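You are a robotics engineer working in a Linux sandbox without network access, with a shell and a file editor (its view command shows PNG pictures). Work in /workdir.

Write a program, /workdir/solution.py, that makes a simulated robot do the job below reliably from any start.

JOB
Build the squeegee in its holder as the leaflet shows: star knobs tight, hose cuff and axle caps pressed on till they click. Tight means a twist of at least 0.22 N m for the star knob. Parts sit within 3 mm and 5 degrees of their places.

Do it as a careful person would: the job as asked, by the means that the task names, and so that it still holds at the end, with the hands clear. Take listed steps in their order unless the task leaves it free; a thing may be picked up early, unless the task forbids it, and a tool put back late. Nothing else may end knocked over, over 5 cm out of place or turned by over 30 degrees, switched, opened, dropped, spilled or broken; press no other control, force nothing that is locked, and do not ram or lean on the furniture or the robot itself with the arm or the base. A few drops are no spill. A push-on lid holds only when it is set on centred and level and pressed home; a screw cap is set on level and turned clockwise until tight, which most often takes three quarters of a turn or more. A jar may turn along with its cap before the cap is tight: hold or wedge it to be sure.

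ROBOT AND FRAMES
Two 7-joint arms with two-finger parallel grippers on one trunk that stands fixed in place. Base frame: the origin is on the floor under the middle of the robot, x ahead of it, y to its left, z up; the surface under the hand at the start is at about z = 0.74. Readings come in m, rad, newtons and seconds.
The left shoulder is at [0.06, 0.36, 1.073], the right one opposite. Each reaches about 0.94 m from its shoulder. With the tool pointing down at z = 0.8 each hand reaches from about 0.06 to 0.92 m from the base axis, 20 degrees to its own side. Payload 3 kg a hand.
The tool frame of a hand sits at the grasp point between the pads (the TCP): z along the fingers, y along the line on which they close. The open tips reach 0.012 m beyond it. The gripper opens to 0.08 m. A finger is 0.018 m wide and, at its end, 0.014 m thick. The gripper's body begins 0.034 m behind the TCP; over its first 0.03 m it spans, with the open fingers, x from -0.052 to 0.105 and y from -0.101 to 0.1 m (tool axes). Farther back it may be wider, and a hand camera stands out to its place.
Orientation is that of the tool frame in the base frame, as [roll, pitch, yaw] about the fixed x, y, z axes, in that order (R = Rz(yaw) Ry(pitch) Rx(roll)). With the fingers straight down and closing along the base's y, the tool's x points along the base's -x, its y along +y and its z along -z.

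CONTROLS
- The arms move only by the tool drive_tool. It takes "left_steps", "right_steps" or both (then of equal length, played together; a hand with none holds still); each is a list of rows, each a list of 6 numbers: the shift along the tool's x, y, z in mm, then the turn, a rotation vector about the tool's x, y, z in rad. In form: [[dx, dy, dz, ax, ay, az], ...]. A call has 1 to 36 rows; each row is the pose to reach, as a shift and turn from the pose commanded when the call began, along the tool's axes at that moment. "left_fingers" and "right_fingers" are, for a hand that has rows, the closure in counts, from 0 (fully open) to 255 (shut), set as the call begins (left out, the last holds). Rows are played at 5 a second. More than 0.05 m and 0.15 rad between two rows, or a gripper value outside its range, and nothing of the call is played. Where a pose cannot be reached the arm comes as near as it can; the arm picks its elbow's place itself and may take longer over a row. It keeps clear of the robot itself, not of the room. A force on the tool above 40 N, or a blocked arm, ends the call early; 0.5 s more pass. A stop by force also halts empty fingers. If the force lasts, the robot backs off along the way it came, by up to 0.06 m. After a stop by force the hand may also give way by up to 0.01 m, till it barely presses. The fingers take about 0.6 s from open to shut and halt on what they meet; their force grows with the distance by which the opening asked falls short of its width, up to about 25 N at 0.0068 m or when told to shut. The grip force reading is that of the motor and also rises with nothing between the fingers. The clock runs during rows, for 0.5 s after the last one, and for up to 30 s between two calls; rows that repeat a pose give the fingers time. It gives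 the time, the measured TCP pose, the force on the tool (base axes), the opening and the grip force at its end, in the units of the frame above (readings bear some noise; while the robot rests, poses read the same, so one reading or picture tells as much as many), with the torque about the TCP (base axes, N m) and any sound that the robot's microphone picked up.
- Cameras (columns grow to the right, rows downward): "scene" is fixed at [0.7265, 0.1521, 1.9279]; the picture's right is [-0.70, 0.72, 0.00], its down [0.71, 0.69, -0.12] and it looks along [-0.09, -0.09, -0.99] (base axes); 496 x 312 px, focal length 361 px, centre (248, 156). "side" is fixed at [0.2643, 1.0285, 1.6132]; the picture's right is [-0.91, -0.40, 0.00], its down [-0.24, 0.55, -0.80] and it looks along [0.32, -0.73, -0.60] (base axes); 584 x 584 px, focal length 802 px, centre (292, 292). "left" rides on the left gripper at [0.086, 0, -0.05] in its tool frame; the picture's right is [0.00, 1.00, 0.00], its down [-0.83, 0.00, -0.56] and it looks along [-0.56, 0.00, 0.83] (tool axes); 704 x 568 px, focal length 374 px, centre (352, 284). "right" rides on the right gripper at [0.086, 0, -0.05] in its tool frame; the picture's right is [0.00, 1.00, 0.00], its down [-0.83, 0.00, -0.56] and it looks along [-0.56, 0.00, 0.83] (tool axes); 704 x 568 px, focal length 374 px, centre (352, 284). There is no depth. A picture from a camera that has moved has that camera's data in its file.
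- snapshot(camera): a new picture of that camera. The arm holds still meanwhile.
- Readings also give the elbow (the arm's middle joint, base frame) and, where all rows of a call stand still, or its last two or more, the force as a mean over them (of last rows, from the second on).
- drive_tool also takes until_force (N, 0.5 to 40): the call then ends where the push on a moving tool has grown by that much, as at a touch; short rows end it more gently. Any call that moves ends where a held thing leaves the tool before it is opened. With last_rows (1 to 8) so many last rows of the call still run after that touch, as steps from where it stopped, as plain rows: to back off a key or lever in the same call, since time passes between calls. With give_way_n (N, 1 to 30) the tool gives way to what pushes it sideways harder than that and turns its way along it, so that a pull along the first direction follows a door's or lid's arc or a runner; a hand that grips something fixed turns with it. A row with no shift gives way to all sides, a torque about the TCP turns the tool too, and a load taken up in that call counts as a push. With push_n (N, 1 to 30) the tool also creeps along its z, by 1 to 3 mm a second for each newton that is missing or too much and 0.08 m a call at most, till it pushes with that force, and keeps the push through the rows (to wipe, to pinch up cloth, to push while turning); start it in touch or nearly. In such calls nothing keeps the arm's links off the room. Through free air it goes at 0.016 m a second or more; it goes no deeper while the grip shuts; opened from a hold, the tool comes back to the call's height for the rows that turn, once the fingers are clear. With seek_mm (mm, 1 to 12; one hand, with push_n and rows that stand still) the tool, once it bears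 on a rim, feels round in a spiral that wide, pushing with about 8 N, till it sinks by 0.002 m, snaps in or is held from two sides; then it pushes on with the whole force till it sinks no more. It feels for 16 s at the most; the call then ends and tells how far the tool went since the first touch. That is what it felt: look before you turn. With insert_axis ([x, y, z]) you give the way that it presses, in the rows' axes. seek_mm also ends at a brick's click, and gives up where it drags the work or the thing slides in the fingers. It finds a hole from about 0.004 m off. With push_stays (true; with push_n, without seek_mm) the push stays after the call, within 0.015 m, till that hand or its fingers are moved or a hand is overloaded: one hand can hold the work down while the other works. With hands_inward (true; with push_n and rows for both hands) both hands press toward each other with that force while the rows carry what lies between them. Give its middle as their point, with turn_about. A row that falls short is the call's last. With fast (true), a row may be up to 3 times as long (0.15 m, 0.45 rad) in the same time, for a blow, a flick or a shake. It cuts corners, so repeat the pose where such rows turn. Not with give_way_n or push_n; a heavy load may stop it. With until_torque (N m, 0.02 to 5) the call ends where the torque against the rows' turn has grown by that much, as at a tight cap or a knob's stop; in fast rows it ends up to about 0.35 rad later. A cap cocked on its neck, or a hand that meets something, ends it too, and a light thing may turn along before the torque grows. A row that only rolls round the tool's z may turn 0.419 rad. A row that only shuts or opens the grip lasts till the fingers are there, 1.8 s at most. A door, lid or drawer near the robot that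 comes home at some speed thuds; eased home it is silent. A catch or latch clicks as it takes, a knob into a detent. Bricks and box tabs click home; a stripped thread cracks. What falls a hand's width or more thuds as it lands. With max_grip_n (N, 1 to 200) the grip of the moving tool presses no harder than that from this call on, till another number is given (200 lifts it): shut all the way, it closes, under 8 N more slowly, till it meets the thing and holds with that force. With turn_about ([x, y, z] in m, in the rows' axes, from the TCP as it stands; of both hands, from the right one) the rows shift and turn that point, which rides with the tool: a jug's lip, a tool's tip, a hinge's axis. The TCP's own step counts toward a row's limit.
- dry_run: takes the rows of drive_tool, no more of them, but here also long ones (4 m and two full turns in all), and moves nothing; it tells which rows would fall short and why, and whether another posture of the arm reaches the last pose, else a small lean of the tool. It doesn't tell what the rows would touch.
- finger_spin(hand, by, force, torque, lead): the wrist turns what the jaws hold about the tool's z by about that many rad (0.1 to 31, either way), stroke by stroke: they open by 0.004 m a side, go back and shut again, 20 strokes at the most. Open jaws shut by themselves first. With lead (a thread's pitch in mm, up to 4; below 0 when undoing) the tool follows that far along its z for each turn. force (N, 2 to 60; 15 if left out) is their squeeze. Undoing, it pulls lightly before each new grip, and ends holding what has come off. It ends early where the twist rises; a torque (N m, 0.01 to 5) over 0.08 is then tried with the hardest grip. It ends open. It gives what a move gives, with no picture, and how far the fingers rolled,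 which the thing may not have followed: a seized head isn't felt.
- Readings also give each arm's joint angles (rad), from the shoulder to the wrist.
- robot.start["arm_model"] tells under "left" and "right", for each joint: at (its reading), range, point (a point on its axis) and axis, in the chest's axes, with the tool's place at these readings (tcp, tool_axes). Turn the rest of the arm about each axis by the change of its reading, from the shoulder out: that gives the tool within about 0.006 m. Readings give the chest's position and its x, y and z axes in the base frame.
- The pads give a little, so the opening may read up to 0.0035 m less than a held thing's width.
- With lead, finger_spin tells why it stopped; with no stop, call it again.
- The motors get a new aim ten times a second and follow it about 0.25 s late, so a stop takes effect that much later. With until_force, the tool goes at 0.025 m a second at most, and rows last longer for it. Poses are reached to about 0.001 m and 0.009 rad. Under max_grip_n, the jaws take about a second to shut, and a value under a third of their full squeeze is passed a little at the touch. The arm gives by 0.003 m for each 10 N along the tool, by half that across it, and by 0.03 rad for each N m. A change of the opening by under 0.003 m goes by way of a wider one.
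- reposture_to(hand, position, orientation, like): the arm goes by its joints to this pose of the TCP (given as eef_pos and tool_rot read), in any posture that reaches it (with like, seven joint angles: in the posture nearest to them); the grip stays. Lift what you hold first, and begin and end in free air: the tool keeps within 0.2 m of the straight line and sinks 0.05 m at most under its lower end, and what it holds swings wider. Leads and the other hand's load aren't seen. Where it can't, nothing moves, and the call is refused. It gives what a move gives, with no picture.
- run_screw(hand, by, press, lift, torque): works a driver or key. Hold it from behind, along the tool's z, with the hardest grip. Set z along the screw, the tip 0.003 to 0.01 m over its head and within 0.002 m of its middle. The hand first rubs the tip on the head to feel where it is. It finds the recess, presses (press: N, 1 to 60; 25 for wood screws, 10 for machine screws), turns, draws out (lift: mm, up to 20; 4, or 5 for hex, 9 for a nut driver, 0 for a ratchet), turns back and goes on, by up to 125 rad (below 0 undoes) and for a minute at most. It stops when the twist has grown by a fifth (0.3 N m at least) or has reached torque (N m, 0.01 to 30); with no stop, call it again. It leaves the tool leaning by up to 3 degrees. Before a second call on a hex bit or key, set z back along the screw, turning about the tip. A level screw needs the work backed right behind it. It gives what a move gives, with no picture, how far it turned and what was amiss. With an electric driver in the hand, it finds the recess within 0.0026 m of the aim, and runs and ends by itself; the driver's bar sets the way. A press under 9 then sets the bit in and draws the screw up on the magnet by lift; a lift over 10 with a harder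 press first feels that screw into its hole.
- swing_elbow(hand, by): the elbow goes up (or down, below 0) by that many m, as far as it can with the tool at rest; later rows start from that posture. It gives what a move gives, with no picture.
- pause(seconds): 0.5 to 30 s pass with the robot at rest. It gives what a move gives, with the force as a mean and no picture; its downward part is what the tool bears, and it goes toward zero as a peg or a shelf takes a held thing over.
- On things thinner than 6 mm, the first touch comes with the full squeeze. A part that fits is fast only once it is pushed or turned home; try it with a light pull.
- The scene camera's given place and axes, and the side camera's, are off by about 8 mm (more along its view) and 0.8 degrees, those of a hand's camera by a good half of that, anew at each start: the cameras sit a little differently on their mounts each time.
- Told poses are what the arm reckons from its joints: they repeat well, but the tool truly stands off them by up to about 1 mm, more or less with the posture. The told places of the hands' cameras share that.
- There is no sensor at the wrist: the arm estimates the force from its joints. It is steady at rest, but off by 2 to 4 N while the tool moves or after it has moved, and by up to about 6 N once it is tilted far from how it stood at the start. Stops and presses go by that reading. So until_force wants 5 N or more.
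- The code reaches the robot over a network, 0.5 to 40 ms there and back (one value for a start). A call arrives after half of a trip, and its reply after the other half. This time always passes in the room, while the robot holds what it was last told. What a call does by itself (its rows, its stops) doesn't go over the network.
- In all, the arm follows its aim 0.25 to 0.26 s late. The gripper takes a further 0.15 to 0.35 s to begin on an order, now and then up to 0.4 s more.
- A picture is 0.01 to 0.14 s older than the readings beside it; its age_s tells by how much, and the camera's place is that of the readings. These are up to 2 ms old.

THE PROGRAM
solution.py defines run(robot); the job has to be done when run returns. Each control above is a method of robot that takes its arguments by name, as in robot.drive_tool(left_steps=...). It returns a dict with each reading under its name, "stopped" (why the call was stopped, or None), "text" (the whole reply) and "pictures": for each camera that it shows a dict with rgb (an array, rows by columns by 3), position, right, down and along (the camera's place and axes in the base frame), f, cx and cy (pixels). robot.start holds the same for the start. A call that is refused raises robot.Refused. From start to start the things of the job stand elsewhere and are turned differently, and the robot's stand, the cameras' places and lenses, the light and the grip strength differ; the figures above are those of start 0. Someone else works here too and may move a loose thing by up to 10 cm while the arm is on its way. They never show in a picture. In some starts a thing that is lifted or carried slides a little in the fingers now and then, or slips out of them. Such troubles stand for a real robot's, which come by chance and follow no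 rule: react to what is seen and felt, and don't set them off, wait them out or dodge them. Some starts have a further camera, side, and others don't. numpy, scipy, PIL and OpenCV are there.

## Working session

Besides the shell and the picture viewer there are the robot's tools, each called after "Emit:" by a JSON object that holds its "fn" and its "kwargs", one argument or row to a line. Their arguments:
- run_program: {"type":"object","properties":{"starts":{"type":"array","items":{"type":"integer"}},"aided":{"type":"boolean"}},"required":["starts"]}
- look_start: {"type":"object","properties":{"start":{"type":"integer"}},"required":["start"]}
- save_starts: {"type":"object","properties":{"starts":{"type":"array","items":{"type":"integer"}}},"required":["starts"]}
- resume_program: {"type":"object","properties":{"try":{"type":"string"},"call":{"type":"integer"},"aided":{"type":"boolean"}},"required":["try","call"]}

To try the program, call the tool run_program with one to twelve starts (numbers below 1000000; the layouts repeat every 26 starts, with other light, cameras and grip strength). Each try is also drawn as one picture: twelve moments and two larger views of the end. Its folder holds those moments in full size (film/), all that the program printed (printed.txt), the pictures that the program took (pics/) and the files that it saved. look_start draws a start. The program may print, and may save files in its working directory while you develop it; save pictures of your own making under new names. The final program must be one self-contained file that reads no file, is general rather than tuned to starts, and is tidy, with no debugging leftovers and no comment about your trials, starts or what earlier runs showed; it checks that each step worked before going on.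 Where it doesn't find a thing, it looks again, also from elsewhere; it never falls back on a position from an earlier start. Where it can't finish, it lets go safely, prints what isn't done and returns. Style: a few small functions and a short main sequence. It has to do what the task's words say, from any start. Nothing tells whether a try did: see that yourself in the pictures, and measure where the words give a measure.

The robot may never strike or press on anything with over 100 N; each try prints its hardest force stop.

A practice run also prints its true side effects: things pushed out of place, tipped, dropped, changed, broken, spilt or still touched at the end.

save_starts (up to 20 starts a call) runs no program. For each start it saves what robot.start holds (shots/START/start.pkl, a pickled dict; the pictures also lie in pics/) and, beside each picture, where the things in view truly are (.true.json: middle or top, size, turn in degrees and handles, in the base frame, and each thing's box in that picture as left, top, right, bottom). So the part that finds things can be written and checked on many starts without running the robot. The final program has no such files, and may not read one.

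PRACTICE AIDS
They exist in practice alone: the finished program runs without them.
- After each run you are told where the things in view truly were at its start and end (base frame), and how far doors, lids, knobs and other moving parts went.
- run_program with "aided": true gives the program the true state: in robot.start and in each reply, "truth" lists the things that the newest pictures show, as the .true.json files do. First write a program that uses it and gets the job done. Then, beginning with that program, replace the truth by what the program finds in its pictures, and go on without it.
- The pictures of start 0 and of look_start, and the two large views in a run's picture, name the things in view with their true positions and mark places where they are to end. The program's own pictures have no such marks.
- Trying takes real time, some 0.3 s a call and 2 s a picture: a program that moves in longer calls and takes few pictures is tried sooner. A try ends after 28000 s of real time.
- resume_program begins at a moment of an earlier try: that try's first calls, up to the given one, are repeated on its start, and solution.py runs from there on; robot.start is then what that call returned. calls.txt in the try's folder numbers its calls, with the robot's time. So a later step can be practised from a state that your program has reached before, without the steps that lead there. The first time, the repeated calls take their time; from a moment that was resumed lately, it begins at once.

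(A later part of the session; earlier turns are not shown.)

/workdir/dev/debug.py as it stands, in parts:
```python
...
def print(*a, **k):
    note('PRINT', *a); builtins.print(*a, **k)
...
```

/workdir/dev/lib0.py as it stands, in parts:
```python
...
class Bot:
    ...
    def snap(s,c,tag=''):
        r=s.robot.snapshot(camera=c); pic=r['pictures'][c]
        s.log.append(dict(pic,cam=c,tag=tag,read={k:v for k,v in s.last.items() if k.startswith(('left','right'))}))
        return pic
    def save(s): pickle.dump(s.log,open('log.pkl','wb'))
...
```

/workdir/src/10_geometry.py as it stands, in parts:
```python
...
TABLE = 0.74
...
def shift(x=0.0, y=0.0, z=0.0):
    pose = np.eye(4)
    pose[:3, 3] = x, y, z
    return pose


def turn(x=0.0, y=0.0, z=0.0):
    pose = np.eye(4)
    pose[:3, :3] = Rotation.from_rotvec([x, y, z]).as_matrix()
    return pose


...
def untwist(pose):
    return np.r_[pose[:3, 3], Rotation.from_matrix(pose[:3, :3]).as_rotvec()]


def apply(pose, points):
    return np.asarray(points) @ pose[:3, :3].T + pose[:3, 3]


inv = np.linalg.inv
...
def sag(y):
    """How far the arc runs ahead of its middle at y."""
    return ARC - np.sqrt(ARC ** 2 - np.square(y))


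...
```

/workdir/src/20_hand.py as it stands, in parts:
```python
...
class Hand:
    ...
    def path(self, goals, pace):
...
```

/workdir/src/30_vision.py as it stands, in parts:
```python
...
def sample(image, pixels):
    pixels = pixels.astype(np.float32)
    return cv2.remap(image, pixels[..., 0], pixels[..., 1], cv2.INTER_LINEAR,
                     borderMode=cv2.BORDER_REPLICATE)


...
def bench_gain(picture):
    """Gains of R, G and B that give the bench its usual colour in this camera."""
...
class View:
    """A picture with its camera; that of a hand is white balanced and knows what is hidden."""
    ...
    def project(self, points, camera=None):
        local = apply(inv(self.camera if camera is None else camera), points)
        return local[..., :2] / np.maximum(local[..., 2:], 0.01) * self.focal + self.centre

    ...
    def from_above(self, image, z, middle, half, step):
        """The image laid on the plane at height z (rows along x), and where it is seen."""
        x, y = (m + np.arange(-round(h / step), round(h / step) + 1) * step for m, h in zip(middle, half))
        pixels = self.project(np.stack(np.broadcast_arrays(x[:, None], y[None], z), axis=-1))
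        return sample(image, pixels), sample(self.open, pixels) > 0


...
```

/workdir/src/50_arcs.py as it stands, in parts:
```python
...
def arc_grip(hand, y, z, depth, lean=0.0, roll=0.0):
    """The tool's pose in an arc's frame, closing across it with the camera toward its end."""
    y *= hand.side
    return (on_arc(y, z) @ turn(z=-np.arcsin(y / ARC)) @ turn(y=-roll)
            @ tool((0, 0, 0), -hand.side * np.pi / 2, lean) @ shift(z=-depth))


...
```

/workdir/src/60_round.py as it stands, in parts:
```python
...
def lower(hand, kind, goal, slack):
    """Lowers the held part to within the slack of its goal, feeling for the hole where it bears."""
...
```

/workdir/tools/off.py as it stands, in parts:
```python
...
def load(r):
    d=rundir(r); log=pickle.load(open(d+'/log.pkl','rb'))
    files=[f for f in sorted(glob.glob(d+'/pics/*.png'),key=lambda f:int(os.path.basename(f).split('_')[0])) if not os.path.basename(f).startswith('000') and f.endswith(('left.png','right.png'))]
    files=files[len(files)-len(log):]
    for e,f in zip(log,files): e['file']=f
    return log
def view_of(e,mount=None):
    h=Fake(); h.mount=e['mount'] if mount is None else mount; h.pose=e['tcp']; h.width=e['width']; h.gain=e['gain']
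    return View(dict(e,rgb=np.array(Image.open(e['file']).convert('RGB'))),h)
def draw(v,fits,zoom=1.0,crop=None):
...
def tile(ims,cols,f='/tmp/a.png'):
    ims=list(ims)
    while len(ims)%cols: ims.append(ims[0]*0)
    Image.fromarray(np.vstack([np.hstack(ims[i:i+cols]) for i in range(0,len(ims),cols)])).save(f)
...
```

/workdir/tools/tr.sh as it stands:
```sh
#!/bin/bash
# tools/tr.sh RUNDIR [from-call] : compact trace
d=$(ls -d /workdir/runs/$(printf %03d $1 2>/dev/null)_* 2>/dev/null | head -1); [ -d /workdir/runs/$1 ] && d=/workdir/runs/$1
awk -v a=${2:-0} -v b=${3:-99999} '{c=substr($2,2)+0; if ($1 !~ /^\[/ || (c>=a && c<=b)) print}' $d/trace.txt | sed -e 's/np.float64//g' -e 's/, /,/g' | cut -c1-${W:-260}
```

View /tmp/a.png

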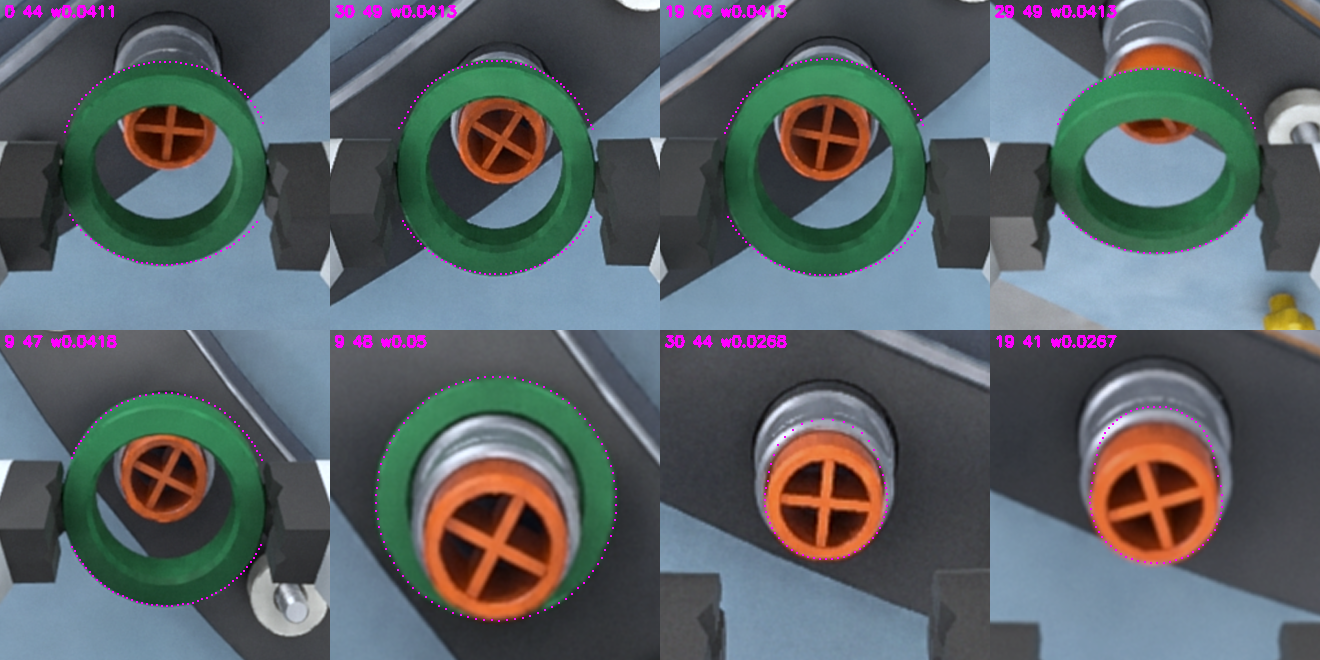

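```bash
cd /workdir && for s in 0 9; do n=$(grep -m1 "STEP 13" runs/020_start$s/trace.txt | cut -d' ' -f2 | tr -d c); W=330 tools/tr.sh 020_start$s $((n+6)) $((n+17)) | sed -e 's/stopped in row/SR/' -e 's/the force on the tool changed by as much as you asked/touch/' -e 's/(the readings.*//' -e 's/miss \[\([^,]*,[^,]*,[^,]*\),[^]]*\]/m[\1]/'; done
```

```text
[456 c245 v56 781] r take>grip 1 w>0.0000 {'max_grip_n': 200} p [0.8388,-0.3303,0.7808] m[-0.2,0.1,-0.0] F [-0.1,0.1,0.2] T [-0.2,-0.11,0.14] w 0.0384 25.4 
[460 c246 v56 787] r travel>go 16   p [0.7856,-0.0571,0.8993] m[-0.4,0.7,-1.2] F [-0.2,1.1,0.6] T [-0.18,0.03,0.2] w 0.0384 24.7 
[460 c247 v57 789] HELD hose cuff 0.73 [-0.1,-0.2,-0.0,-0.1,5.9,-1.1]
[460 c247 v57 789] ONBODY bring neck seal 0.75 [-0.4,-0.1,0.2,-0.0,0.0,-0.0]
[461 c248 v57 790] r trim>go 3   p [0.8035,-0.0505,0.892] m[0.1,0.2,0.6] F [0.2,1.2,0.1] T [-0.23,0.03,0.11] w 0.0384 24.7 
[462 c249 v57 791] r bring>trim 2   p [0.8036,-0.0509,0.8918] m[0.4,0.0,0.9] F [0.5,1.4,0.3] T [-0.31,0.09,0.08] w 0.0384 25.1 
[466 c250 v57 800] r lower>feel 18  {'until_force': 6} p [0.8034,-0.0505,0.8603] m[0.2,0.4,1.9] F [0.2,0.8,4.7] T [-0.14,-0.11,0.27] w 0.0384 24.8 
[468 c251 v57 811] r fit_snap>feel 14  {'until_force': 12} p [0.8035,-0.0508,0.8594] m[0.3,0.1,19.0] F [0.6,0.5,1.9] T [-0.09,-0.13,0.33] w 0.0384 24.4 heard: snap | SR 7 (right hand): the force on the tool changed by as much as was asked; the commanded pose now lies on the row's line,as far along a
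[471 c252 v57 825] r fit_snap>feel 14  {'until_force': 20} p [0.804,-0.0508,0.8595] m[0.5,0.0,18.1] F [-0.7,0.5,2.1] T [-0.06,-0.31,0.17] w 0.0384 25.3 SR 10 (right hand): the force on the tool changed by as much as was asked; the commanded pose now lies on the row's line,as far along as the tool got
[474 c253 v57 841] r fit_snap>feel 14  {'until_force': 28} p [0.8041,-0.0509,0.8596] m[0.1,-0.1,18.1] F [-2.1,0.2,4.2] T [-0.15,-0.16,0.11] w 0.0384 24.5 SR 14 (right hand): the force on the tool changed by as much as was asked; the commanded pose now lies on the row's line,as far along as the tool g
[478 c254 v57 856] r fit_snap>feel 14  {'until_force': 34} p [0.806,-0.0507,0.8596] m[1.9,0.2,18.0] F [-11.5,-4.7,30.5] T [-0.11,-0.13,0.16] w 0.0384 25.5 
[478 c254 v57 856] PRINT Setback: the hose cuff did not click.
[479 c255 v57 864] r put_back>feel 4  {'until_force': 30} p [0.806,-0.0507,0.8596] m[1.9,0.2,8.0] F [-4.9,-1.6,15.3] T [-0.09,-0.29,0.13] w 0.0384 25.2 
[482 c256 v57 875] r put_back>feel 14  {'until_force': 15} p [0.8051,-0.051,0.8993] m[1.0,-0.1,-0.7] F [-0.8,1.1,0.1] T [-0.3,0.0,0.0] w 0.0384 25.1 heard: pop
[361 c201 v49 613] r take>grip 1 w>0.0000 {'max_grip_n': 200} p [0.9027,-0.3462,0.7826] m[0.4,-0.1,0.5] F [-1.4,0.1,2.5] T [-0.08,-0.16,-0.16] w 0.0385 41.0 
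[365 c202 v49 618] r travel>go 20   p [0.7883,0.0413,0.9024] m[0.2,0.5,-0.5] F [0.7,2.8,-0.2] T [-0.35,0.08,-0.1] w 0.0385 41.4 
[365 c203 v50 620] HELD hose cuff 0.61 [1.3,-0.3,-1.5,-0.5,7.0,-0.5]
[365 c203 v50 620] ONBODY bring neck seal 0.61 [-1.0,-0.5,0.3,0.0,-0.0,0.0]
[366 c204 v50 622] r trim>go 3   p [0.803,0.0486,0.8922] m[-0.1,-0.2,-0.3] F [-1.6,1.2,0.8] T [-0.17,-0.11,-0.13] w 0.0385 40.9 
[370 c205 v50 636] r lower>feel 18  {'until_force': 6} p [0.8034,0.0486,0.8615] m[0.3,-0.2,2.0] F [1.4,2.2,-0.3] T [-0.07,0.12,-0.12] w 0.0385 41.0 heard: snap | SR 18 (right hand): the force on the tool changed by as much as was asked; the commanded pose now lies on the row's line,as far along as the
[372 c206 v50 646] r fit_snap>feel 14  {'until_force': 12} p [0.8034,0.0486,0.8615] m[0.0,0.0,18.0] F [0.5,1.8,1.8] T [-0.1,0.21,-0.11] w 0.0385 41.2 SR 7 (right hand): the force on the tool changed by as much as was asked; the commanded pose now lies on the row's line,as far along as the tool got
[375 c207 v50 659] r fit_snap>feel 14  {'until_force': 20} p [0.8034,0.0487,0.8615] m[0.0,0.1,18.0] F [0.1,0.5,2.8] T [-0.04,0.14,-0.07] w 0.0385 40.7 SR 11 (right hand): the force on the tool changed by as much as was asked; the commanded pose now lies on the row's line,as far along as the tool got
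[378 c208 v50 676] r fit_snap>feel 14  {'until_force': 28} p [0.8035,0.0487,0.8615] m[0.1,0.0,18.0] F [-8.8,-5.2,25.6] T [-0.23,0.19,-0.05] w 0.0385 40.6 
[380 c209 v50 688] r fit_snap>feel 14  {'until_force': 34} p [0.8044,0.0488,0.8615] m[1.0,0.1,36.0] F [-5.0,-1.0,1.2] T [-0.01,-0.29,0.02] w 0.0385 41.5 stops so far: 1,the hardest at 43 N | SR 8 (right hand): the force on the tool passed its limit at 43 N 
[380 c209 v50 688] PRINT Setback: the hose cuff did not click.
[382 c210 v50 696] r put_back>feel 4  {'until_force': 30} p [0.8051,0.0491,0.8714] m[0.7,0.3,-0.1] F [-3.2,-0.8,-1.0] T [-0.27,-0.24,-0.2] w 0.0385 41.1 heard: pop | stops so far: 1,the hardest at 43 N
[384 c211 v50 702] r put_back>feel 9  {'until_force': 15} p [0.8048,0.0491,0.8981] m[0.4,0.3,-1.9] F [-0.2,1.2,-1.4] T [-0.19,-0.14,-0.25] w 0.0385 40.4 stops so far: 1,the hardest at 43 N
[389 c212 v50 708] r travel>go 23   p [0.9035,-0.3463,0.8013] m[1.2,-0.2,-0.8] F [-0.6,2.7,-0.2] T [-0.5,-0.15,-0.2] w 0.0385 40.7 stops so far: 1,the hardest at 43 N
```

```bash
cd /workdir && for s in 25 34 32 22; do echo == $s; grep -m1 LOOSE runs/020_start$s/trace.txt | grep -oE "LOOSE [0-9]+|\('(washer|wheel)[^)]*\)" | tr '\n' ' '; echo; grep -E "PLAN thick|PRINT Set" runs/020_start$s/trace.txt | uniq -f4 | cut -c1-110 | sed -n 1,16p; done
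```

```text
== 25
LOOSE 16 ('washer', 632, -460, 0.65) ('wheel', 865, -295, 0.61) ('washer', 806, -222, 0.54) ('washer', 857, 244, 1.0) ('washer', 618, 240, 0.85) ('wheel', 654, 335, 0.8) 
[159 c75 v22 240] PRINT Setback: the left hand was stopped: stopped in row 7 (left hand): the held thing left 
[181 c86 v25 273] PRINT Setback: the clamp cover has slid in the fingers.
[222 c107 v29 340] PLAN thick washer [0.857 0.244] 0.62 left 0.4
[252 c123 v32 390] PLAN thick washer [0.618 0.24 ] 0.1 left 0.1
[272 c137 v35 433] PLAN thick washer [ 0.806 -0.222] 2.33 right 0.1
[280 c140 v36 443] PRINT Setback: a thick washer is not where it was.
[286 c144 v37 451] PLAN thick washer [ 0.809 -0.221] 4.04 right 0.1
[290 c146 v38 459] PRINT Setback: a thick washer is not where it was.
[296 c150 v39 473] PLAN thick washer [ 0.808 -0.221] 3.73 right 0.1
[301 c152 v40 481] PRINT Setback: a thick washer is not where it was.
[307 c156 v41 496] PLAN thick washer [ 0.808 -0.221] 3.8 right 0.1
[312 c158 v42 504] PRINT Setback: a thick washer is not where it was.
[317 c162 v43 511] PLAN thick washer [ 0.808 -0.221] 3.81 right 0.1
[322 c164 v44 519] PRINT Setback: a thick washer is not where it was.
[327 c168 v45 528] PLAN thick washer [ 0.808 -0.221] 3.88 right 0.1
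[332 c170 v46 535] PRINT Setback: a thick washer is not where it was.
== 34
LOOSE 16 ('washer', 828, -522, 0.88) ('washer', 592, -362, 0.56) ('wheel', 662, -295, 0.53) ('washer', 755, 200, 0.85) ('wheel', 847, 343, 0.68) ('washer', 833, 163, 0.55) 
[177 c85 v25 284] PLAN thick washer [0.755 0.2  ] 0.11 left 0.1
[204 c102 v28 329] PLAN thick washer [0.833 0.163] 13.12 left 0.2
[215 c105 v29 344] PRINT Setback: a thick washer is not where it was.
[228 c110 v30 365] PLAN thick washer [ 0.592 -0.362] 0.2 right 0.2
[255 c127 v33 416] PLAN thick washer [ 0.828 -0.522] 0.1 right 0.1
[325 c164 v43 537] PLAN thick washer [0.831 0.163] inf left 0.1
[325 c164 v43 538] PLAN thick washer [0.831 0.163] 13.44 left 0.1
[337 c167 v44 554] PRINT Setback: a thick washer is not where it was.
[390 c192 v52 623] PLAN thick washer [0.831 0.163] inf left 0.1
[390 c192 v52 623] PLAN thick washer [0.831 0.163] 13.67 left 0.1
[401 c194 v52 639] PRINT Setback: the left hand was stopped: stopped in row 21 (left hand): the force on the t
[489 c234 v65 747] PRINT Setback: no thick washer was found.
[694 c327 v96 973] PLAN thick washer [0.831 0.163] inf left 0.1
[694 c327 v96 973] PLAN thick washer [0.831 0.163] 13.54 left 0.1
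[705 c330 v97 989] PRINT Setback: a thick washer is not where it was.
[796 c370 v110 1104] PRINT Setback: no thick washer was found.
== 32
LOOSE 15 ('washer', 694, -311, 0.56) ('wheel', 839, -429, 0.76) ('washer', 889, -301, 0.72) ('washer', 690, 285, 0.71) ('washer', 873, 298, 0.71) ('wheel', 808, 215, 0.69) 
[184 c90 v28 283] PLAN thick washer [0.873 0.298] 0.2 left 0.2
[208 c105 v31 318] PLAN thick washer [0.69  0.285] 0.2 left 0.2
[234 c121 v34 390] PLAN thick washer [ 0.889 -0.301] 3.07 right 0.3
[246 c127 v35 407] PRINT Setback: the fingers struck something by the thick washer.
[251 c131 v36 418] PLAN thick washer [ 0.888 -0.301] 3.03 right 0.3
[259 c136 v37 428] PRINT Setback: the fingers struck something by the thick washer.
[263 c140 v38 438] PLAN thick washer [ 0.889 -0.301] 3.23 right 0.3
[270 c145 v39 447] PRINT Setback: the fingers struck something by the thick washer.
[275 c149 v40 458] PLAN thick washer [ 0.888 -0.301] 3.31 right 0.3
[282 c154 v41 469] PRINT Setback: the fingers struck something by the thick washer.
[287 c158 v42 481] PLAN thick washer [ 0.888 -0.301] 3.23 right 0.3
[294 c163 v43 491] PRINT Setback: the fingers struck something by the thick washer.
[299 c167 v44 501] PLAN thick washer [ 0.888 -0.301] 3.14 right 0.3
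[306 c172 v45 511] PRINT Setback: the fingers struck something by the thick washer.
[311 c176 v46 524] PLAN thick washer [ 0.888 -0.301] 3.31 right 0.3
[318 c181 v47 534] PRINT Setback: the fingers struck something by the thick washer.
== 22
LOOSE 17 ('washer', 603, -178, 0.81) ('washer', 569, 28, 0.54) ('wheel', 703, -148, 0.57) ('washer', 773, 500, 0.94) ('wheel', 712, 369, 0.77) ('washer', 841, 321, 0.64) 
[145 c69 v21 219] PRINT Setback: the cover lies too near the body.
[191 c92 v26 292] PLAN thick washer [0.773 0.5  ] 0.1 left 0.1
[211 c106 v29 335] PLAN thick washer [0.841 0.321] 7.39 left 0.1
[218 c109 v30 354] PRINT Setback: the left hand was stopped: stopped in row 8 (left hand): the force on the to
[227 c113 v31 370] PLAN thick washer [0.569 0.028] 0.1 left 0.1
[250 c129 v34 418] PLAN thick washer [ 0.603 -0.178] 0.1 left 0.1
[304 c161 v44 505] PLAN thick washer [0.84  0.321] 8.69 left 0.4
[304 c161 v44 505] PLAN thick washer [0.84  0.321] 7.4 left 0.1
[316 c163 v44 518] PRINT Setback: the left hand was stopped: stopped in row 20 (left hand): the force on the t
[361 c186 v52 581] PLAN thick washer [0.84  0.321] 8.6 left 0.4
[361 c186 v52 582] PLAN thick washer [0.84  0.321] 7.3 left 0.1
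[372 c189 v53 597] PRINT Setback: a thick washer is not where it was.
[418 c212 v61 662] PLAN thick washer [0.84  0.321] 8.63 left 0.4
[418 c212 v61 663] PLAN thick washer [0.84  0.321] 7.33 left 0.1
[426 c215 v62 683] PRINT Setback: the left hand was stopped: stopped in row 7 (left hand): the force on the to
[468 c237 v70 742] PLAN thick washer [0.84  0.321] 8.72 left 0.4
```

```bash
cd /workdir
cat > /tmp/w.py <<'E'
import sys; sys.path.insert(0,'/workdir/tools')
from off import *
R={'washer':.012,'knob':.0175,'bush':.012,'wheel':.027,'seal':.0225,'grid':.011}
for s in range(26):
    things={}
    for f in glob.glob(f'/workdir/shots/{s}/pics/*.true.json'):
        t=json.load(open(f)); t=t if isinstance(t,list) else t.get('things',t)
        for x in t:
            c=x.get('middle') or x.get('centre')
            if c: things[(x['name'],*np.round(c[:2],3))]=c
    st=pickle.load(open(f'/workdir/shots/{s}/start.pkl','rb'))
    n=[c for k,c in things.items() if k[0].startswith('notched')][0]
    bx=0.8546 if s in (4,12,13,19,24) else 0.8046
    by=round(n[1]/0.05)*0.05
    out=[]
    for k,c in things.items():
        nm=k[0].split()[-1]
        if nm not in R: continue
        y=c[1]-by; x=c[0]-bx-sag(min(abs(y),.224))
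        if abs(y)<0.224+R[nm]+0.025 and -0.031-R[nm]-0.025<x<0.031+R[nm]+0.04: out.append((nm,round(x*1000),round(y*1000)))
    print(s,bx,round(by,2),out)
E
python3 /tmp/w.py | grep -v "\[\]"; python3 - <<'E'
import sys; sys.path.insert(0,'/workdir/tools')
from off import *
ims=[]
for r,pt in (('34',(0.831,0.163)),('22',(0.841,0.321)),('25',(0.809,-0.221)),('32',(0.889,-0.301))):
    log=load('/workdir/runs/020_start'+r)
    side='left' if pt[1]>0 else 'right'
    idx=[i for i,e in enumerate(log[:12]) if e['cam']==side]
    for i in (idx[3],idx[5]):
        v=view_of(log[i]); c=v.project(np.array([*pt,0.77])); ims.append(draw(v,[],1.6,(*c,330)))
tile(ims,4)
E
```

```text
0 0.8046 -0.05 [('grid', -57, -209)]
1 0.8046 -0.1 [('washer', -52, -171), ('bush', 15, -219)]
2 0.8046 0.05 [('washer', -40, -223), ('wheel', 15, 246)]
3 0.8046 0.1 [('bush', 69, -252)]
4 0.8546 0.0 [('wheel', -81, 239)]
6 0.8046 -0.05 [('washer', 41, -250), ('wheel', -39, 266)]
7 0.8046 0.0 [('seal', -4, 270), ('grid', -24, -223), ('knob', 50, -257)]
8 0.8046 -0.05 [('washer', -12, 213), ('seal', 75, 191)]
9 0.8046 0.05 [('bush', -46, -229)]
11 0.8046 0.05 [('washer', -5, 213), ('washer', -33, -230)]
13 0.8546 0.0 [('washer', -47, 213)]
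15 0.8046 -0.05 [('wheel', 72, -255)]
16 0.8046 -0.1 [('wheel', -44, -193)]
17 0.8046 0.15 [('washer', -44, -239), ('wheel', 71, 137)]
18 0.8046 0.05 [('wheel', -7, 253)]
20 0.8046 0.05 [('washer', -60, -171), ('wheel', 18, 273)]
22 0.8046 0.1 [('washer', -6, 221)]
25 0.8046 0.0 [('washer', 9, 245), ('washer', -38, -221), ('knob', 50, -85)]
```

View /tmp/a.png

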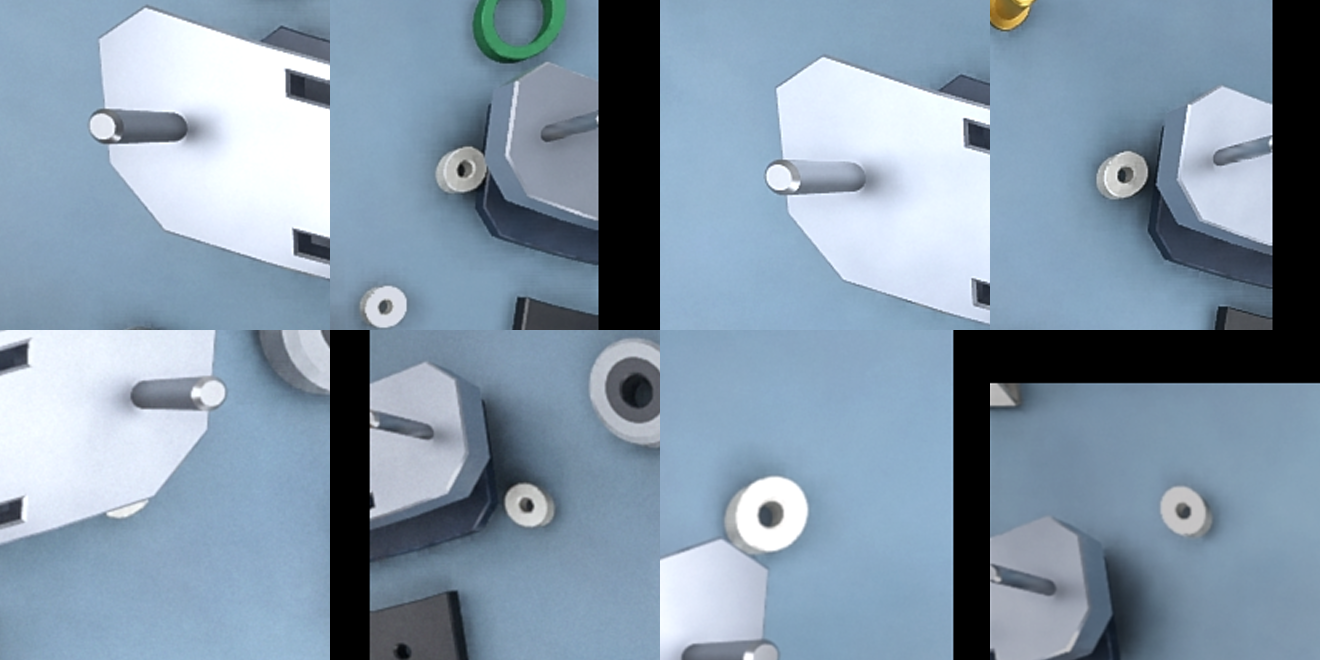

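```bash
cd /workdir && cat > /tmp/w.py <<'E'
import sys; sys.path.insert(0,'/workdir/tools')
from off import *
def ortho(v,body,z,x0,x1,y0,y1,s=4):
    X,Y=np.meshgrid(np.arange(x0,x1,1/s),np.arange(y0,y1,1/s),indexing='ij')
    P=np.stack([X/1000,Y/1000,0*X+z],-1)
    im=np.clip(sample(v.rgb,v.project(apply(body,P))),0,255).astype(np.uint8).copy()
    for x in range(int(x0),int(x1),10): im[int((x-x0)*s),::6]=(255,0,255); cv2.putText(im,str(x),(0,int((x-x0)*s)+4),0,.35,(255,255,0),1)
    for y in range(int(y0),int(y1),10): im[::6,int((y-y0)*s)]=(255,0,255); cv2.putText(im,str(y),(int((y-y0)*s)-10,10),0,.35,(255,255,0),1)
    return im
log=load('/workdir/runs/020_start34'); m=[e for e in log if e['cam']=='left'][-1]
idx=[i for i,e in enumerate(log[:12]) if e['cam']=='left']
ims=[]
for i,z in ((idx[3],0),(idx[5],-0.052),(idx[5],-0.012)):
    v=view_of(log[i],m['mount']); ims.append(ortho(v,m['body'],z,-30,100,150,260))
tile(ims,3)
im=np.array(Image.open('/tmp/a.png'))
side=np.array(Image.open('/workdir/shots/8/pics/000_side.png').convert('RGB')) if os.path.exists('/workdir/shots/8/pics/000_side.png') else None
b=[]
for i in (idx[1],idx[2],idx[5]):
    v=view_of(log[i],m['mount']); c=v.project(apply(m['body'],np.array([0.03,0.18,-0.03]))); b.append(draw(v,[],2.2 if i!=idx[5] else 3.5,(*c,440)))
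Image.fromarray(np.vstack([im,np.hstack(b)])).save('/tmp/a.png')
E
python3 /tmp/w.py
```

```text
(no output)
```

View /tmp/a.png

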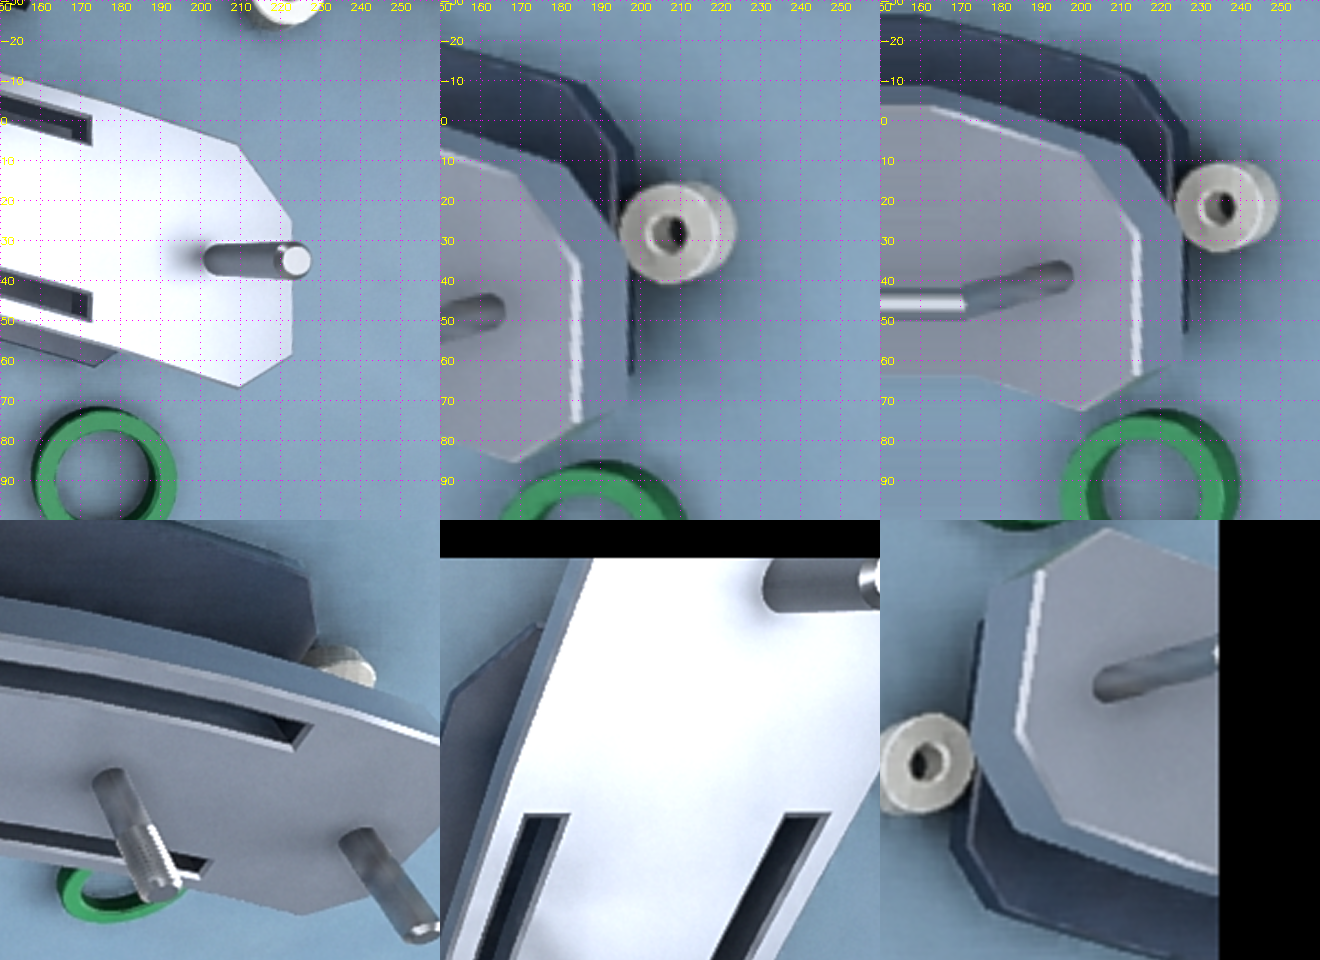

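```bash
cd /workdir
n=$(grep -m1 "STEP 1 " runs/020_start20/trace.txt | cut -d' ' -f2 | tr -d c); W=300 tools/tr.sh 020_start20 $((n+3)) $((n+14)) | sed -e 's/stopped in row/SR/' -e 's/the force on the tool changed by as much as was asked.*/touch/' | cut -c1-220; W=200 tools/tr.sh 020_start22 60 69; python3 tools/off.py runs/020_start20 3 0.6 16 17 19
```

```text
[103 c47 v16 162] l travel>go 18 w>0.0800  p [0.653,0.1487,0.8587] miss [0.1,0.3,-0.1,1.9,-0.9,1.7] F [-1.4,-1.8,0.6] T [0.12,-0.14,0.05] w 0.0797 0.1 
[106 c49 v17 167] l pick_arc>go 9 w>0.0280  p [0.6477,0.1489,0.8157] miss [-0.1,0.1,-0.3,-1.9,0.7,1.7] F [-1.5,-0.6,-0.1] T [0.02,-0.08,0.15] w 0.0276 0.0 
[108 c50 v17 170] l pick_arc>feel 8  {'until_force': 6} p [0.6481,0.1493,0.7982] miss [0.3,0.5,7.2,-1.4,3.7,1.7] F [-0.7,-1.6,1.6] T [0.15,0.17,0.18] w 0.0276 0.0 SR 7 (left hand): touch
[108 c50 v17 170] PRINT Setback: the fingers struck the notched rubber strip.
[108 c51 v17 171] l let_go>grip 1 w>0.0356 {'max_grip_n': 200} p [0.6484,0.1493,0.8004] miss [0.3,0.0,2.2,-0.3,4.1,-0.0] F [0.4,-1.0,5.1] T [0.04,0.29,0.04] w 0.0348 0.0 
[110 c52 v17 172] l let_go>go 4   p [0.6479,0.1493,0.8476] miss [-0.2,0.0,-0.6,-0.3,-2.0,0.0] F [0.0,-2.0,-0.4] T [0.21,-0.02,-0.04] w 0.0355 0.2 
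[114 c53 v17 175] l travel>go 18 w>0.0800  p [0.6155,0.0506,0.9993] miss [-1.4,-0.3,-0.5,1.5,-1.0,0.6] F [-0.6,-1.4,-0.2] T [0.28,0.0,0.07] w 0.0797 0.0 
[119 c55 v18 182] l travel>go 18 w>0.0800  p [0.6059,0.1667,0.8581] miss [0.7,-0.3,-0.5,-1.0,-5.5,-1.1] F [-2.0,-1.7,0.3] T [0.12,-0.14,0.14] w 0.0797 0.1 
[121 c57 v19 187] l pick_arc>go 10 w>0.0280  p [0.6014,0.1671,0.8156] miss [0.8,-0.4,-0.1,-3.6,-3.0,2.0] F [-0.6,-0.7,-0.4] T [-0.04,0.15,0.02] w 0.0276 0.0 
[123 c58 v19 189] l pick_arc>feel 8  {'until_force': 6} p [0.6023,0.1672,0.8038] miss [1.7,-0.3,13.1,0.3,1.4,3.0] F [-1.1,-1.1,-0.7] T [0.1,-0.02,0.22] w 0.0276 0.1 left hand out of reach,approached as far as the arm can
[123 c58 v19 189] PRINT Setback: the fingers struck the notched rubber strip.
[125 c60 v19 190] l travel>go 18 w>0.0800  p [0.6164,0.1009,0.9999] miss [-0.0,0.4,0.3,-1.5,-1.0,3.4] F [-0.5,-1.2,1.2] T [0.05,-0.2,-0.01] w 0.0799 0.0 
[130 c62 v20 198] l travel>go 23 w>0.0800  p [0.7026,0.1255,0.9381] miss [0.1,-0.0,-0.2,0.7,0.1,6.3] F [-0.7,-2.2,0.6] T [0.27,-0.31,-0.1] w 0.0799 0.1 
[132 c63 v20 203] l travel>go 9   p [0.714,0.1297,0.7819] miss [-0.2,0.8,0.0,0.6,-3.0,-1.5] F [-0.3,-2.0,1.7] T [0.24,-0.08,0.02] w 0.0799 0.1 
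[134 c64 v20 205] l draw_cover>feel 7  {'until_force': 6} p [0.7143,0.1292,0.762] miss [0.1,0.3,0.1,-1.4,-2.0,-1.9] F [0.8,-1.9,-0.5] T [0.18,-0.07,-0.02] w 0.0799 0.0 
[137 c65 v20 210] l draw_cover>feel 15  {'until_force': 15} p [0.6769,0.1293,0.7622] miss [30.7,0.4,0.3,-1.4,-0.0,0.1] F [0.2,-1.7,2.0] T [0.18,-0.11,-0.06] w 0.0799 0.1 stopped in row 10 (left hand):
[137 c66 v20 210] l draw_cover>go 1   p [0.6768,0.1292,0.7916] miss [-0.1,-0.1,-0.6,2.0,-1.0,-1.6] F [-0.5,-3.1,1.0] T [0.43,-0.12,-0.07] w 0.0799 0.2 
[143 c67 v20 215] l travel>go 26 w>0.0800  p [0.6242,0.1042,0.9911] miss [0.5,0.3,-0.1,3.9,-3.1,1.9] F [-2.5,-2.2,0.5] T [0.27,-0.35,-0.09] w 0.0799 0.0 
[145 c68 v20 217] l travel>go 6   p [0.6166,0.1,0.9995] miss [0.2,-0.5,-0.1,0.5,4.0,2.2] F [-0.4,-2.6,1.8] T [0.22,-0.2,-0.07] w 0.0799 0.1 
[145 c69 v21 219] PRINT Setback: the cover lies too near the body.
```

View /tmp/a.png

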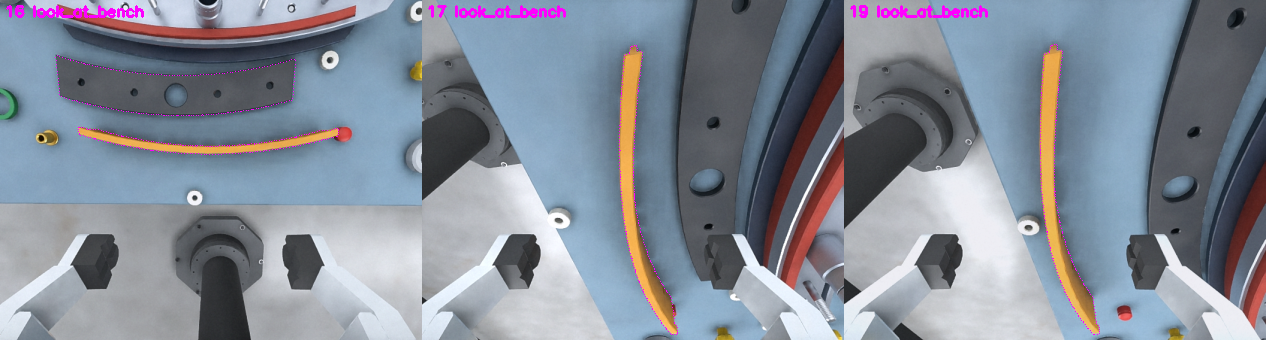

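```bash
cd /workdir && python3 - <<'E'
import pickle,numpy as np
np.set_printoptions(precision=4,suppress=True,linewidth=200)
st=pickle.load(open('shots/20/start.pkl','rb'))
for side in ('left','right'):
  m=st['arm_model'][side]
  for k,v in m.items(): print(side,k,np.round(np.array(v),3).tolist())
s=pickle.load(open('runs/020_start20/state_45.pkl','rb')) if 0 else None
E
sed -n '58,59p' runs/020_start20/calls.txt | cut -c1-600; ls runs/020_start20; grep -l "out of reach" runs/02*/trace.txt runs/019*/trace.txt
```

```text
left at [0.134, -0.171, 0.105, 2.136, 0.019, 1.176, 0.229]
left range [[-2.862, 2.862], [-1.728, 1.728], [-2.862, 2.862], [0.105, 3.037], [-2.862, 2.862], [-0.576, 3.124], [-3.648, 2.077]]
left point [[0.06, 0.36, 0.0], [0.06, 0.36, 0.0], [0.007, 0.367, 0.311], [0.086, 0.348, 0.325], [0.461, 0.258, 0.254], [0.461, 0.258, 0.254], [0.547, 0.238, 0.147]]
left axis [[0.0, 0.0, -1.0], [0.134, 0.991, 0.0], [0.168, -0.023, -0.986], [0.235, 0.972, 0.018], [-0.899, 0.21, 0.385], [0.228, 0.974, 0.0], [0.0, -0.0, 1.0]]
58 122.9 s drive_tool
59 123.8 s drive_tool
calls.txt
film
film.png
log.pkl
pics
printed.txt
solution.py
state_29.pkl
state_44.pkl
trace.txt
runs/020_start20/trace.txtTraceback (most recent call last):
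    return bound(*args, **kwds)
numpy._core._exceptions._UFuncOutputCastingError: Cannot cast ufunc 'multiply' output from dtype('float64') to dtype('bool') with casting rule 'same_kind'

During handling of the above exception, another exception occurred:

Traceback (most recent call last):
  File "<stdin>", line 6, in <module>
numpy._core._exceptions._UFuncOutputCastingError: Cannot cast ufunc 'multiply' output from dtype('float64') to dtype('bool') with casting rule 'same_kind'
```

```bash
cd /workdir && cat > tools/ik.py <<'E'
import sys; sys.path.insert(0,'/workdir/tools')
from off import *
ST=pickle.load(open('/workdir/shots/20/start.pkl','rb'))
def fk(side,q):
    m=ST['arm_model'][side]; T=np.eye(4)
    for p,a,q0,qq in zip(m['point'],m['axis'],m['at'],q):
        T=T@shift(*p)@turn(*(np.array(a)*(qq-q0)))@shift(*-np.array(p))
    E=shift(*m['tcp']); E[:3,:3]=np.array(m['tool_axes']).T
    return shift(*ST['chest position'])@T@E
def ik(side,pose,q3,q0=None):
    m=ST['arm_model'][side]; q0=np.array(m['at']) if q0 is None else q0
    f=lambda q: np.r_[untwist(inv(pose)@fk(side,q))*[10,10,10,1,1,1], q[2]-q3, 1e-3*(q-q0)]
    r=least_squares(f,q0); return r.x, np.abs(r.fun[:6]).max()
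class H(Hand):
    def __init__(s,name,body=None):
        s.name=name; s.side=1 if name=='left' else -1; s.shoulder=np.array([0.06,0.36*s.side,1.073]); s.body=body
if __name__=='__main__':
    h=H('left')
    for x in (0.643,0.596):
        pose=shift(x,0.068,TABLE)@arc_grip(h,0.098,0.0445,0.0092,roll=0.7); print(pose[:3,3])
        for q3 in (-0.8,-0.4,0,0.4,0.8): print(q3,*ik('left',pose,q3))
E
python3 tools/ik.py; python3 - <<'E'
import pickle
s=pickle.load(open('/workdir/runs/020_start20/state_44.pkl','rb')); print({k:v for k,v in s['readings'].items() if 'joint' in k})
E
```

```text
[0.6452 0.167  0.7915]
-0.8 [ 0.996   0.9204 -0.8     2.1975 -0.5666 -0.5782 -0.4836] 2.6815831028545734e-06
-0.4 [ 0.7122  0.7587 -0.4     2.2539 -0.1054 -0.5076 -1.115 ] 3.85498484358112e-06
0 [ 0.4104  0.7208 -0.      2.2382  0.3188 -0.5246 -1.6592] 5.273666036197046e-06
0.4 [ 0.0896  0.7796  0.4     2.1777  0.6435 -0.6086 -2.1412] 6.775908840185965e-06
0.8 [-0.234   0.9734  0.8     2.0953  0.8251 -0.7849 -2.5883] 5.463534442928926e-06
[0.5982 0.167  0.7915]
-0.8 [ 1.0892  0.8742 -0.8     2.3669 -0.4164 -0.6378 -0.604 ] 3.349604154497713e-06
-0.4 [ 0.7799  0.7124 -0.4     2.3985 -0.0126 -0.5906 -1.1631] 3.6602353794310845e-06
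0 [ 0.4499  0.6739 -0.      2.3803  0.3194 -0.6166 -1.6133] 3.920542838025792e-06
0.4 [ 0.1049  0.7309  0.4     2.3335  0.5764 -0.6976 -2.02  ] 5.165491413604735e-06
0.8 [-0.2429  0.928   0.8     2.2638  0.7453 -0.8641 -2.4423] 4.862700701790095e-06
{'left_joint angles': [0.372, 0.922, -0.133, 1.229, 0.124, 0.977, -1.517], 'right_joint angles': [-0.489, -0.288, 0.288, 2.571, 0.024, 0.658, -2.82], "left joints allow a turn about the tool's z of": [2.443, -3.84], "right joints allow a turn about the tool's z of": [5.585, -0.873]}
```

```bash
cd /workdir && cat > /tmp/w.py <<'E'
import sys; sys.path.insert(0,'/workdir/tools')
from off import *
ims=[]
BY={}
for s in (0,1,2,3,4,7,8,9,12,15,17,19,20,22,24,25):
    st=pickle.load(open(f'/workdir/shots/{s}/start.pkl','rb'))
    t=json.load(open(glob.glob(f'/workdir/shots/{s}/pics/*scene.true.json')[0])); t=t if isinstance(t,list) else t.get('things',t)
    by=round([(x.get('middle') or x.get('centre')) for x in t if x['name'].startswith('notched')][0][1]/.05)*.05
    bx=0.8546 if s in (4,12,13,19,24) else 0.8046
    p=st['pictures']['right' if by<0.03 else 'left']; v=View(p)
    im,seen=v.from_above(v.rgb*bench_gain(p),TABLE,(bx+0.1,by),(0.15,0.4),0.0023); im=np.clip(im,0,255).astype(np.uint8).copy()
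    for x in (0,0.1,0.15,0.2): im[int((x+0.05)/.0023),::4]=(255,0,255)
    for y in (-.3,-.2,0,.2,.3): im[::4,int((y+.4)/.0023)]=(255,0,255)
    cv2.putText(im,str(s),(4,14),0,.5,(255,255,0),2); ims.append(im)
tile(ims,4)
E
python3 /tmp/w.py
```

```text
(no output)
```

View /tmp/a.png

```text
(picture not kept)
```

```bash
cd /workdir
cat src/45_plan.py | sed -n 1,60p; python3 - <<'E'
import json,glob
f=glob.glob('/workdir/shots/17/pics/*scene.true.json')[0]; t=json.load(open(f)); print(type(t), (list(t.keys()) if isinstance(t,dict) else len(t))); t=t if isinstance(t,list) else t.get('things',t); print(t[3]); print([x['name'] for x in t])
E
```

```text
# ---------------------------------------------------------------- choosing a grip

LEANS = np.arange(0.1, 0.81, 0.1)
YAWS = np.arange(-12, 13) * np.pi / 12


def hand_points(opening):
    """Points on the underside of a hand, in the tool frame."""
    a = opening * 500
    slabs = [(-9, 9, a, a + 13.5, z) for z in (12, 3, -6)] + [(-10, 10, a + 8, a + 20, -14), (-10, 10, a + 8, a + 27, -22)]
    slabs += [(-16, 16, 0, 101, -34), (-21, 21, 0, 101, -50), (-30, 30, 0, 101, -66), (-52, -30, 0, 16, -44),
              (72, 105, 0, 20, -47)]
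    return np.array([(x, side * y, z) for x0, x1, y0, y1, z in slabs for side in (-1, 1)
                     for x in np.linspace(x0, x1, 5) for y in np.linspace(y0, y1, int((y1 - y0) / 6) + 2)]) / 1000


def columns(pose, radius, top, half_length=0.0):
    """Upright columns (x, y, radius, top) that cover a round thing or an arc."""
    span = max(half_length - radius, 0)
    y = np.linspace(-span, span, int(span / 0.005) + 1)
    return [(*point[:2], radius, point[2]) for point in apply(pose, np.c_[sag(y), y, top + 0 * y])]


def obstacles(job, hand, but=None):
    body = hand.body
    found = columns(body, 0.032, 0, 0.225) + columns(body, 0.043, -0.042, 0.2)
    for y, radius, top in POSTS:
        found += columns(body @ on_arc(y), radius, top)
    for part in job.loose + [Part(part.kind, body @ part.pose) for part in job.built]:
        kind = part.kind
        if part is not but:
            found += (columns(part.pose, kind.radius, kind.height) if kind in ROUND
                      else columns(part.pose, kind.grip_width / 2, kind.height, 0.17))
    return np.array(found)


def clearance(points, pose, things):
    """The least gap between a hand and the things; passing just over one counts as 4 mm."""
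    points = apply(pose, points)
    things = things[np.linalg.norm(things[:, :2] - pose[:2, 3], axis=1) < 0.17]
    points = points[points[:, 2] < things[:, 3].max(initial=0) + 0.01]
    beside = np.linalg.norm(points[:, None, :2] - things[:, :2], axis=-1) - things[:, 2]
    return np.maximum(beside, points[:, 2:] - things[:, 3] + 0.004).min(initial=0.014)


def room(own, things):
    """The gap on the bench between two sets of columns, up to one that is ample."""
    gaps = np.linalg.norm(np.array(own)[:, None, :2] - things[:, :2], axis=-1) - things[:, 2]
    return min(gaps.min() - own[0][2], 0.055)


def round_grip(kind, place, yaw, lean):
    """The tool pose with the middle of the pads on the axis of a part that stands at this place."""
    height = kind.grip_height + 0.009 * (np.cos(lean) + abs(np.sin(lean)))
    return tool(place[:3, 3] + [0, 0, height], yaw, lean) @ shift(z=-0.003)


@dataclass
<class 'dict'> ['time_s', 'things']
{'name': 'thick washer', 'centre': [0.786, 0.617, 0.744], 'size': [0.024, 0.024, 0.008], 'yaw': 29.0, 'tilt': 0, 'foot_top_z': [0.74, 0.748], 'box': [59, 214, 69, 223]}
['notched rubber strip', 'plain rubber strip', 'clamp cover', 'thick washer', 'thick washer', 'thick washer', 'thick washer', 'flanged bush', 'bumper wheel', 'flanged bush', 'bumper wheel', 'neck seal', 'debris grid', 'star knob', 'star knob', 'star knob']
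```

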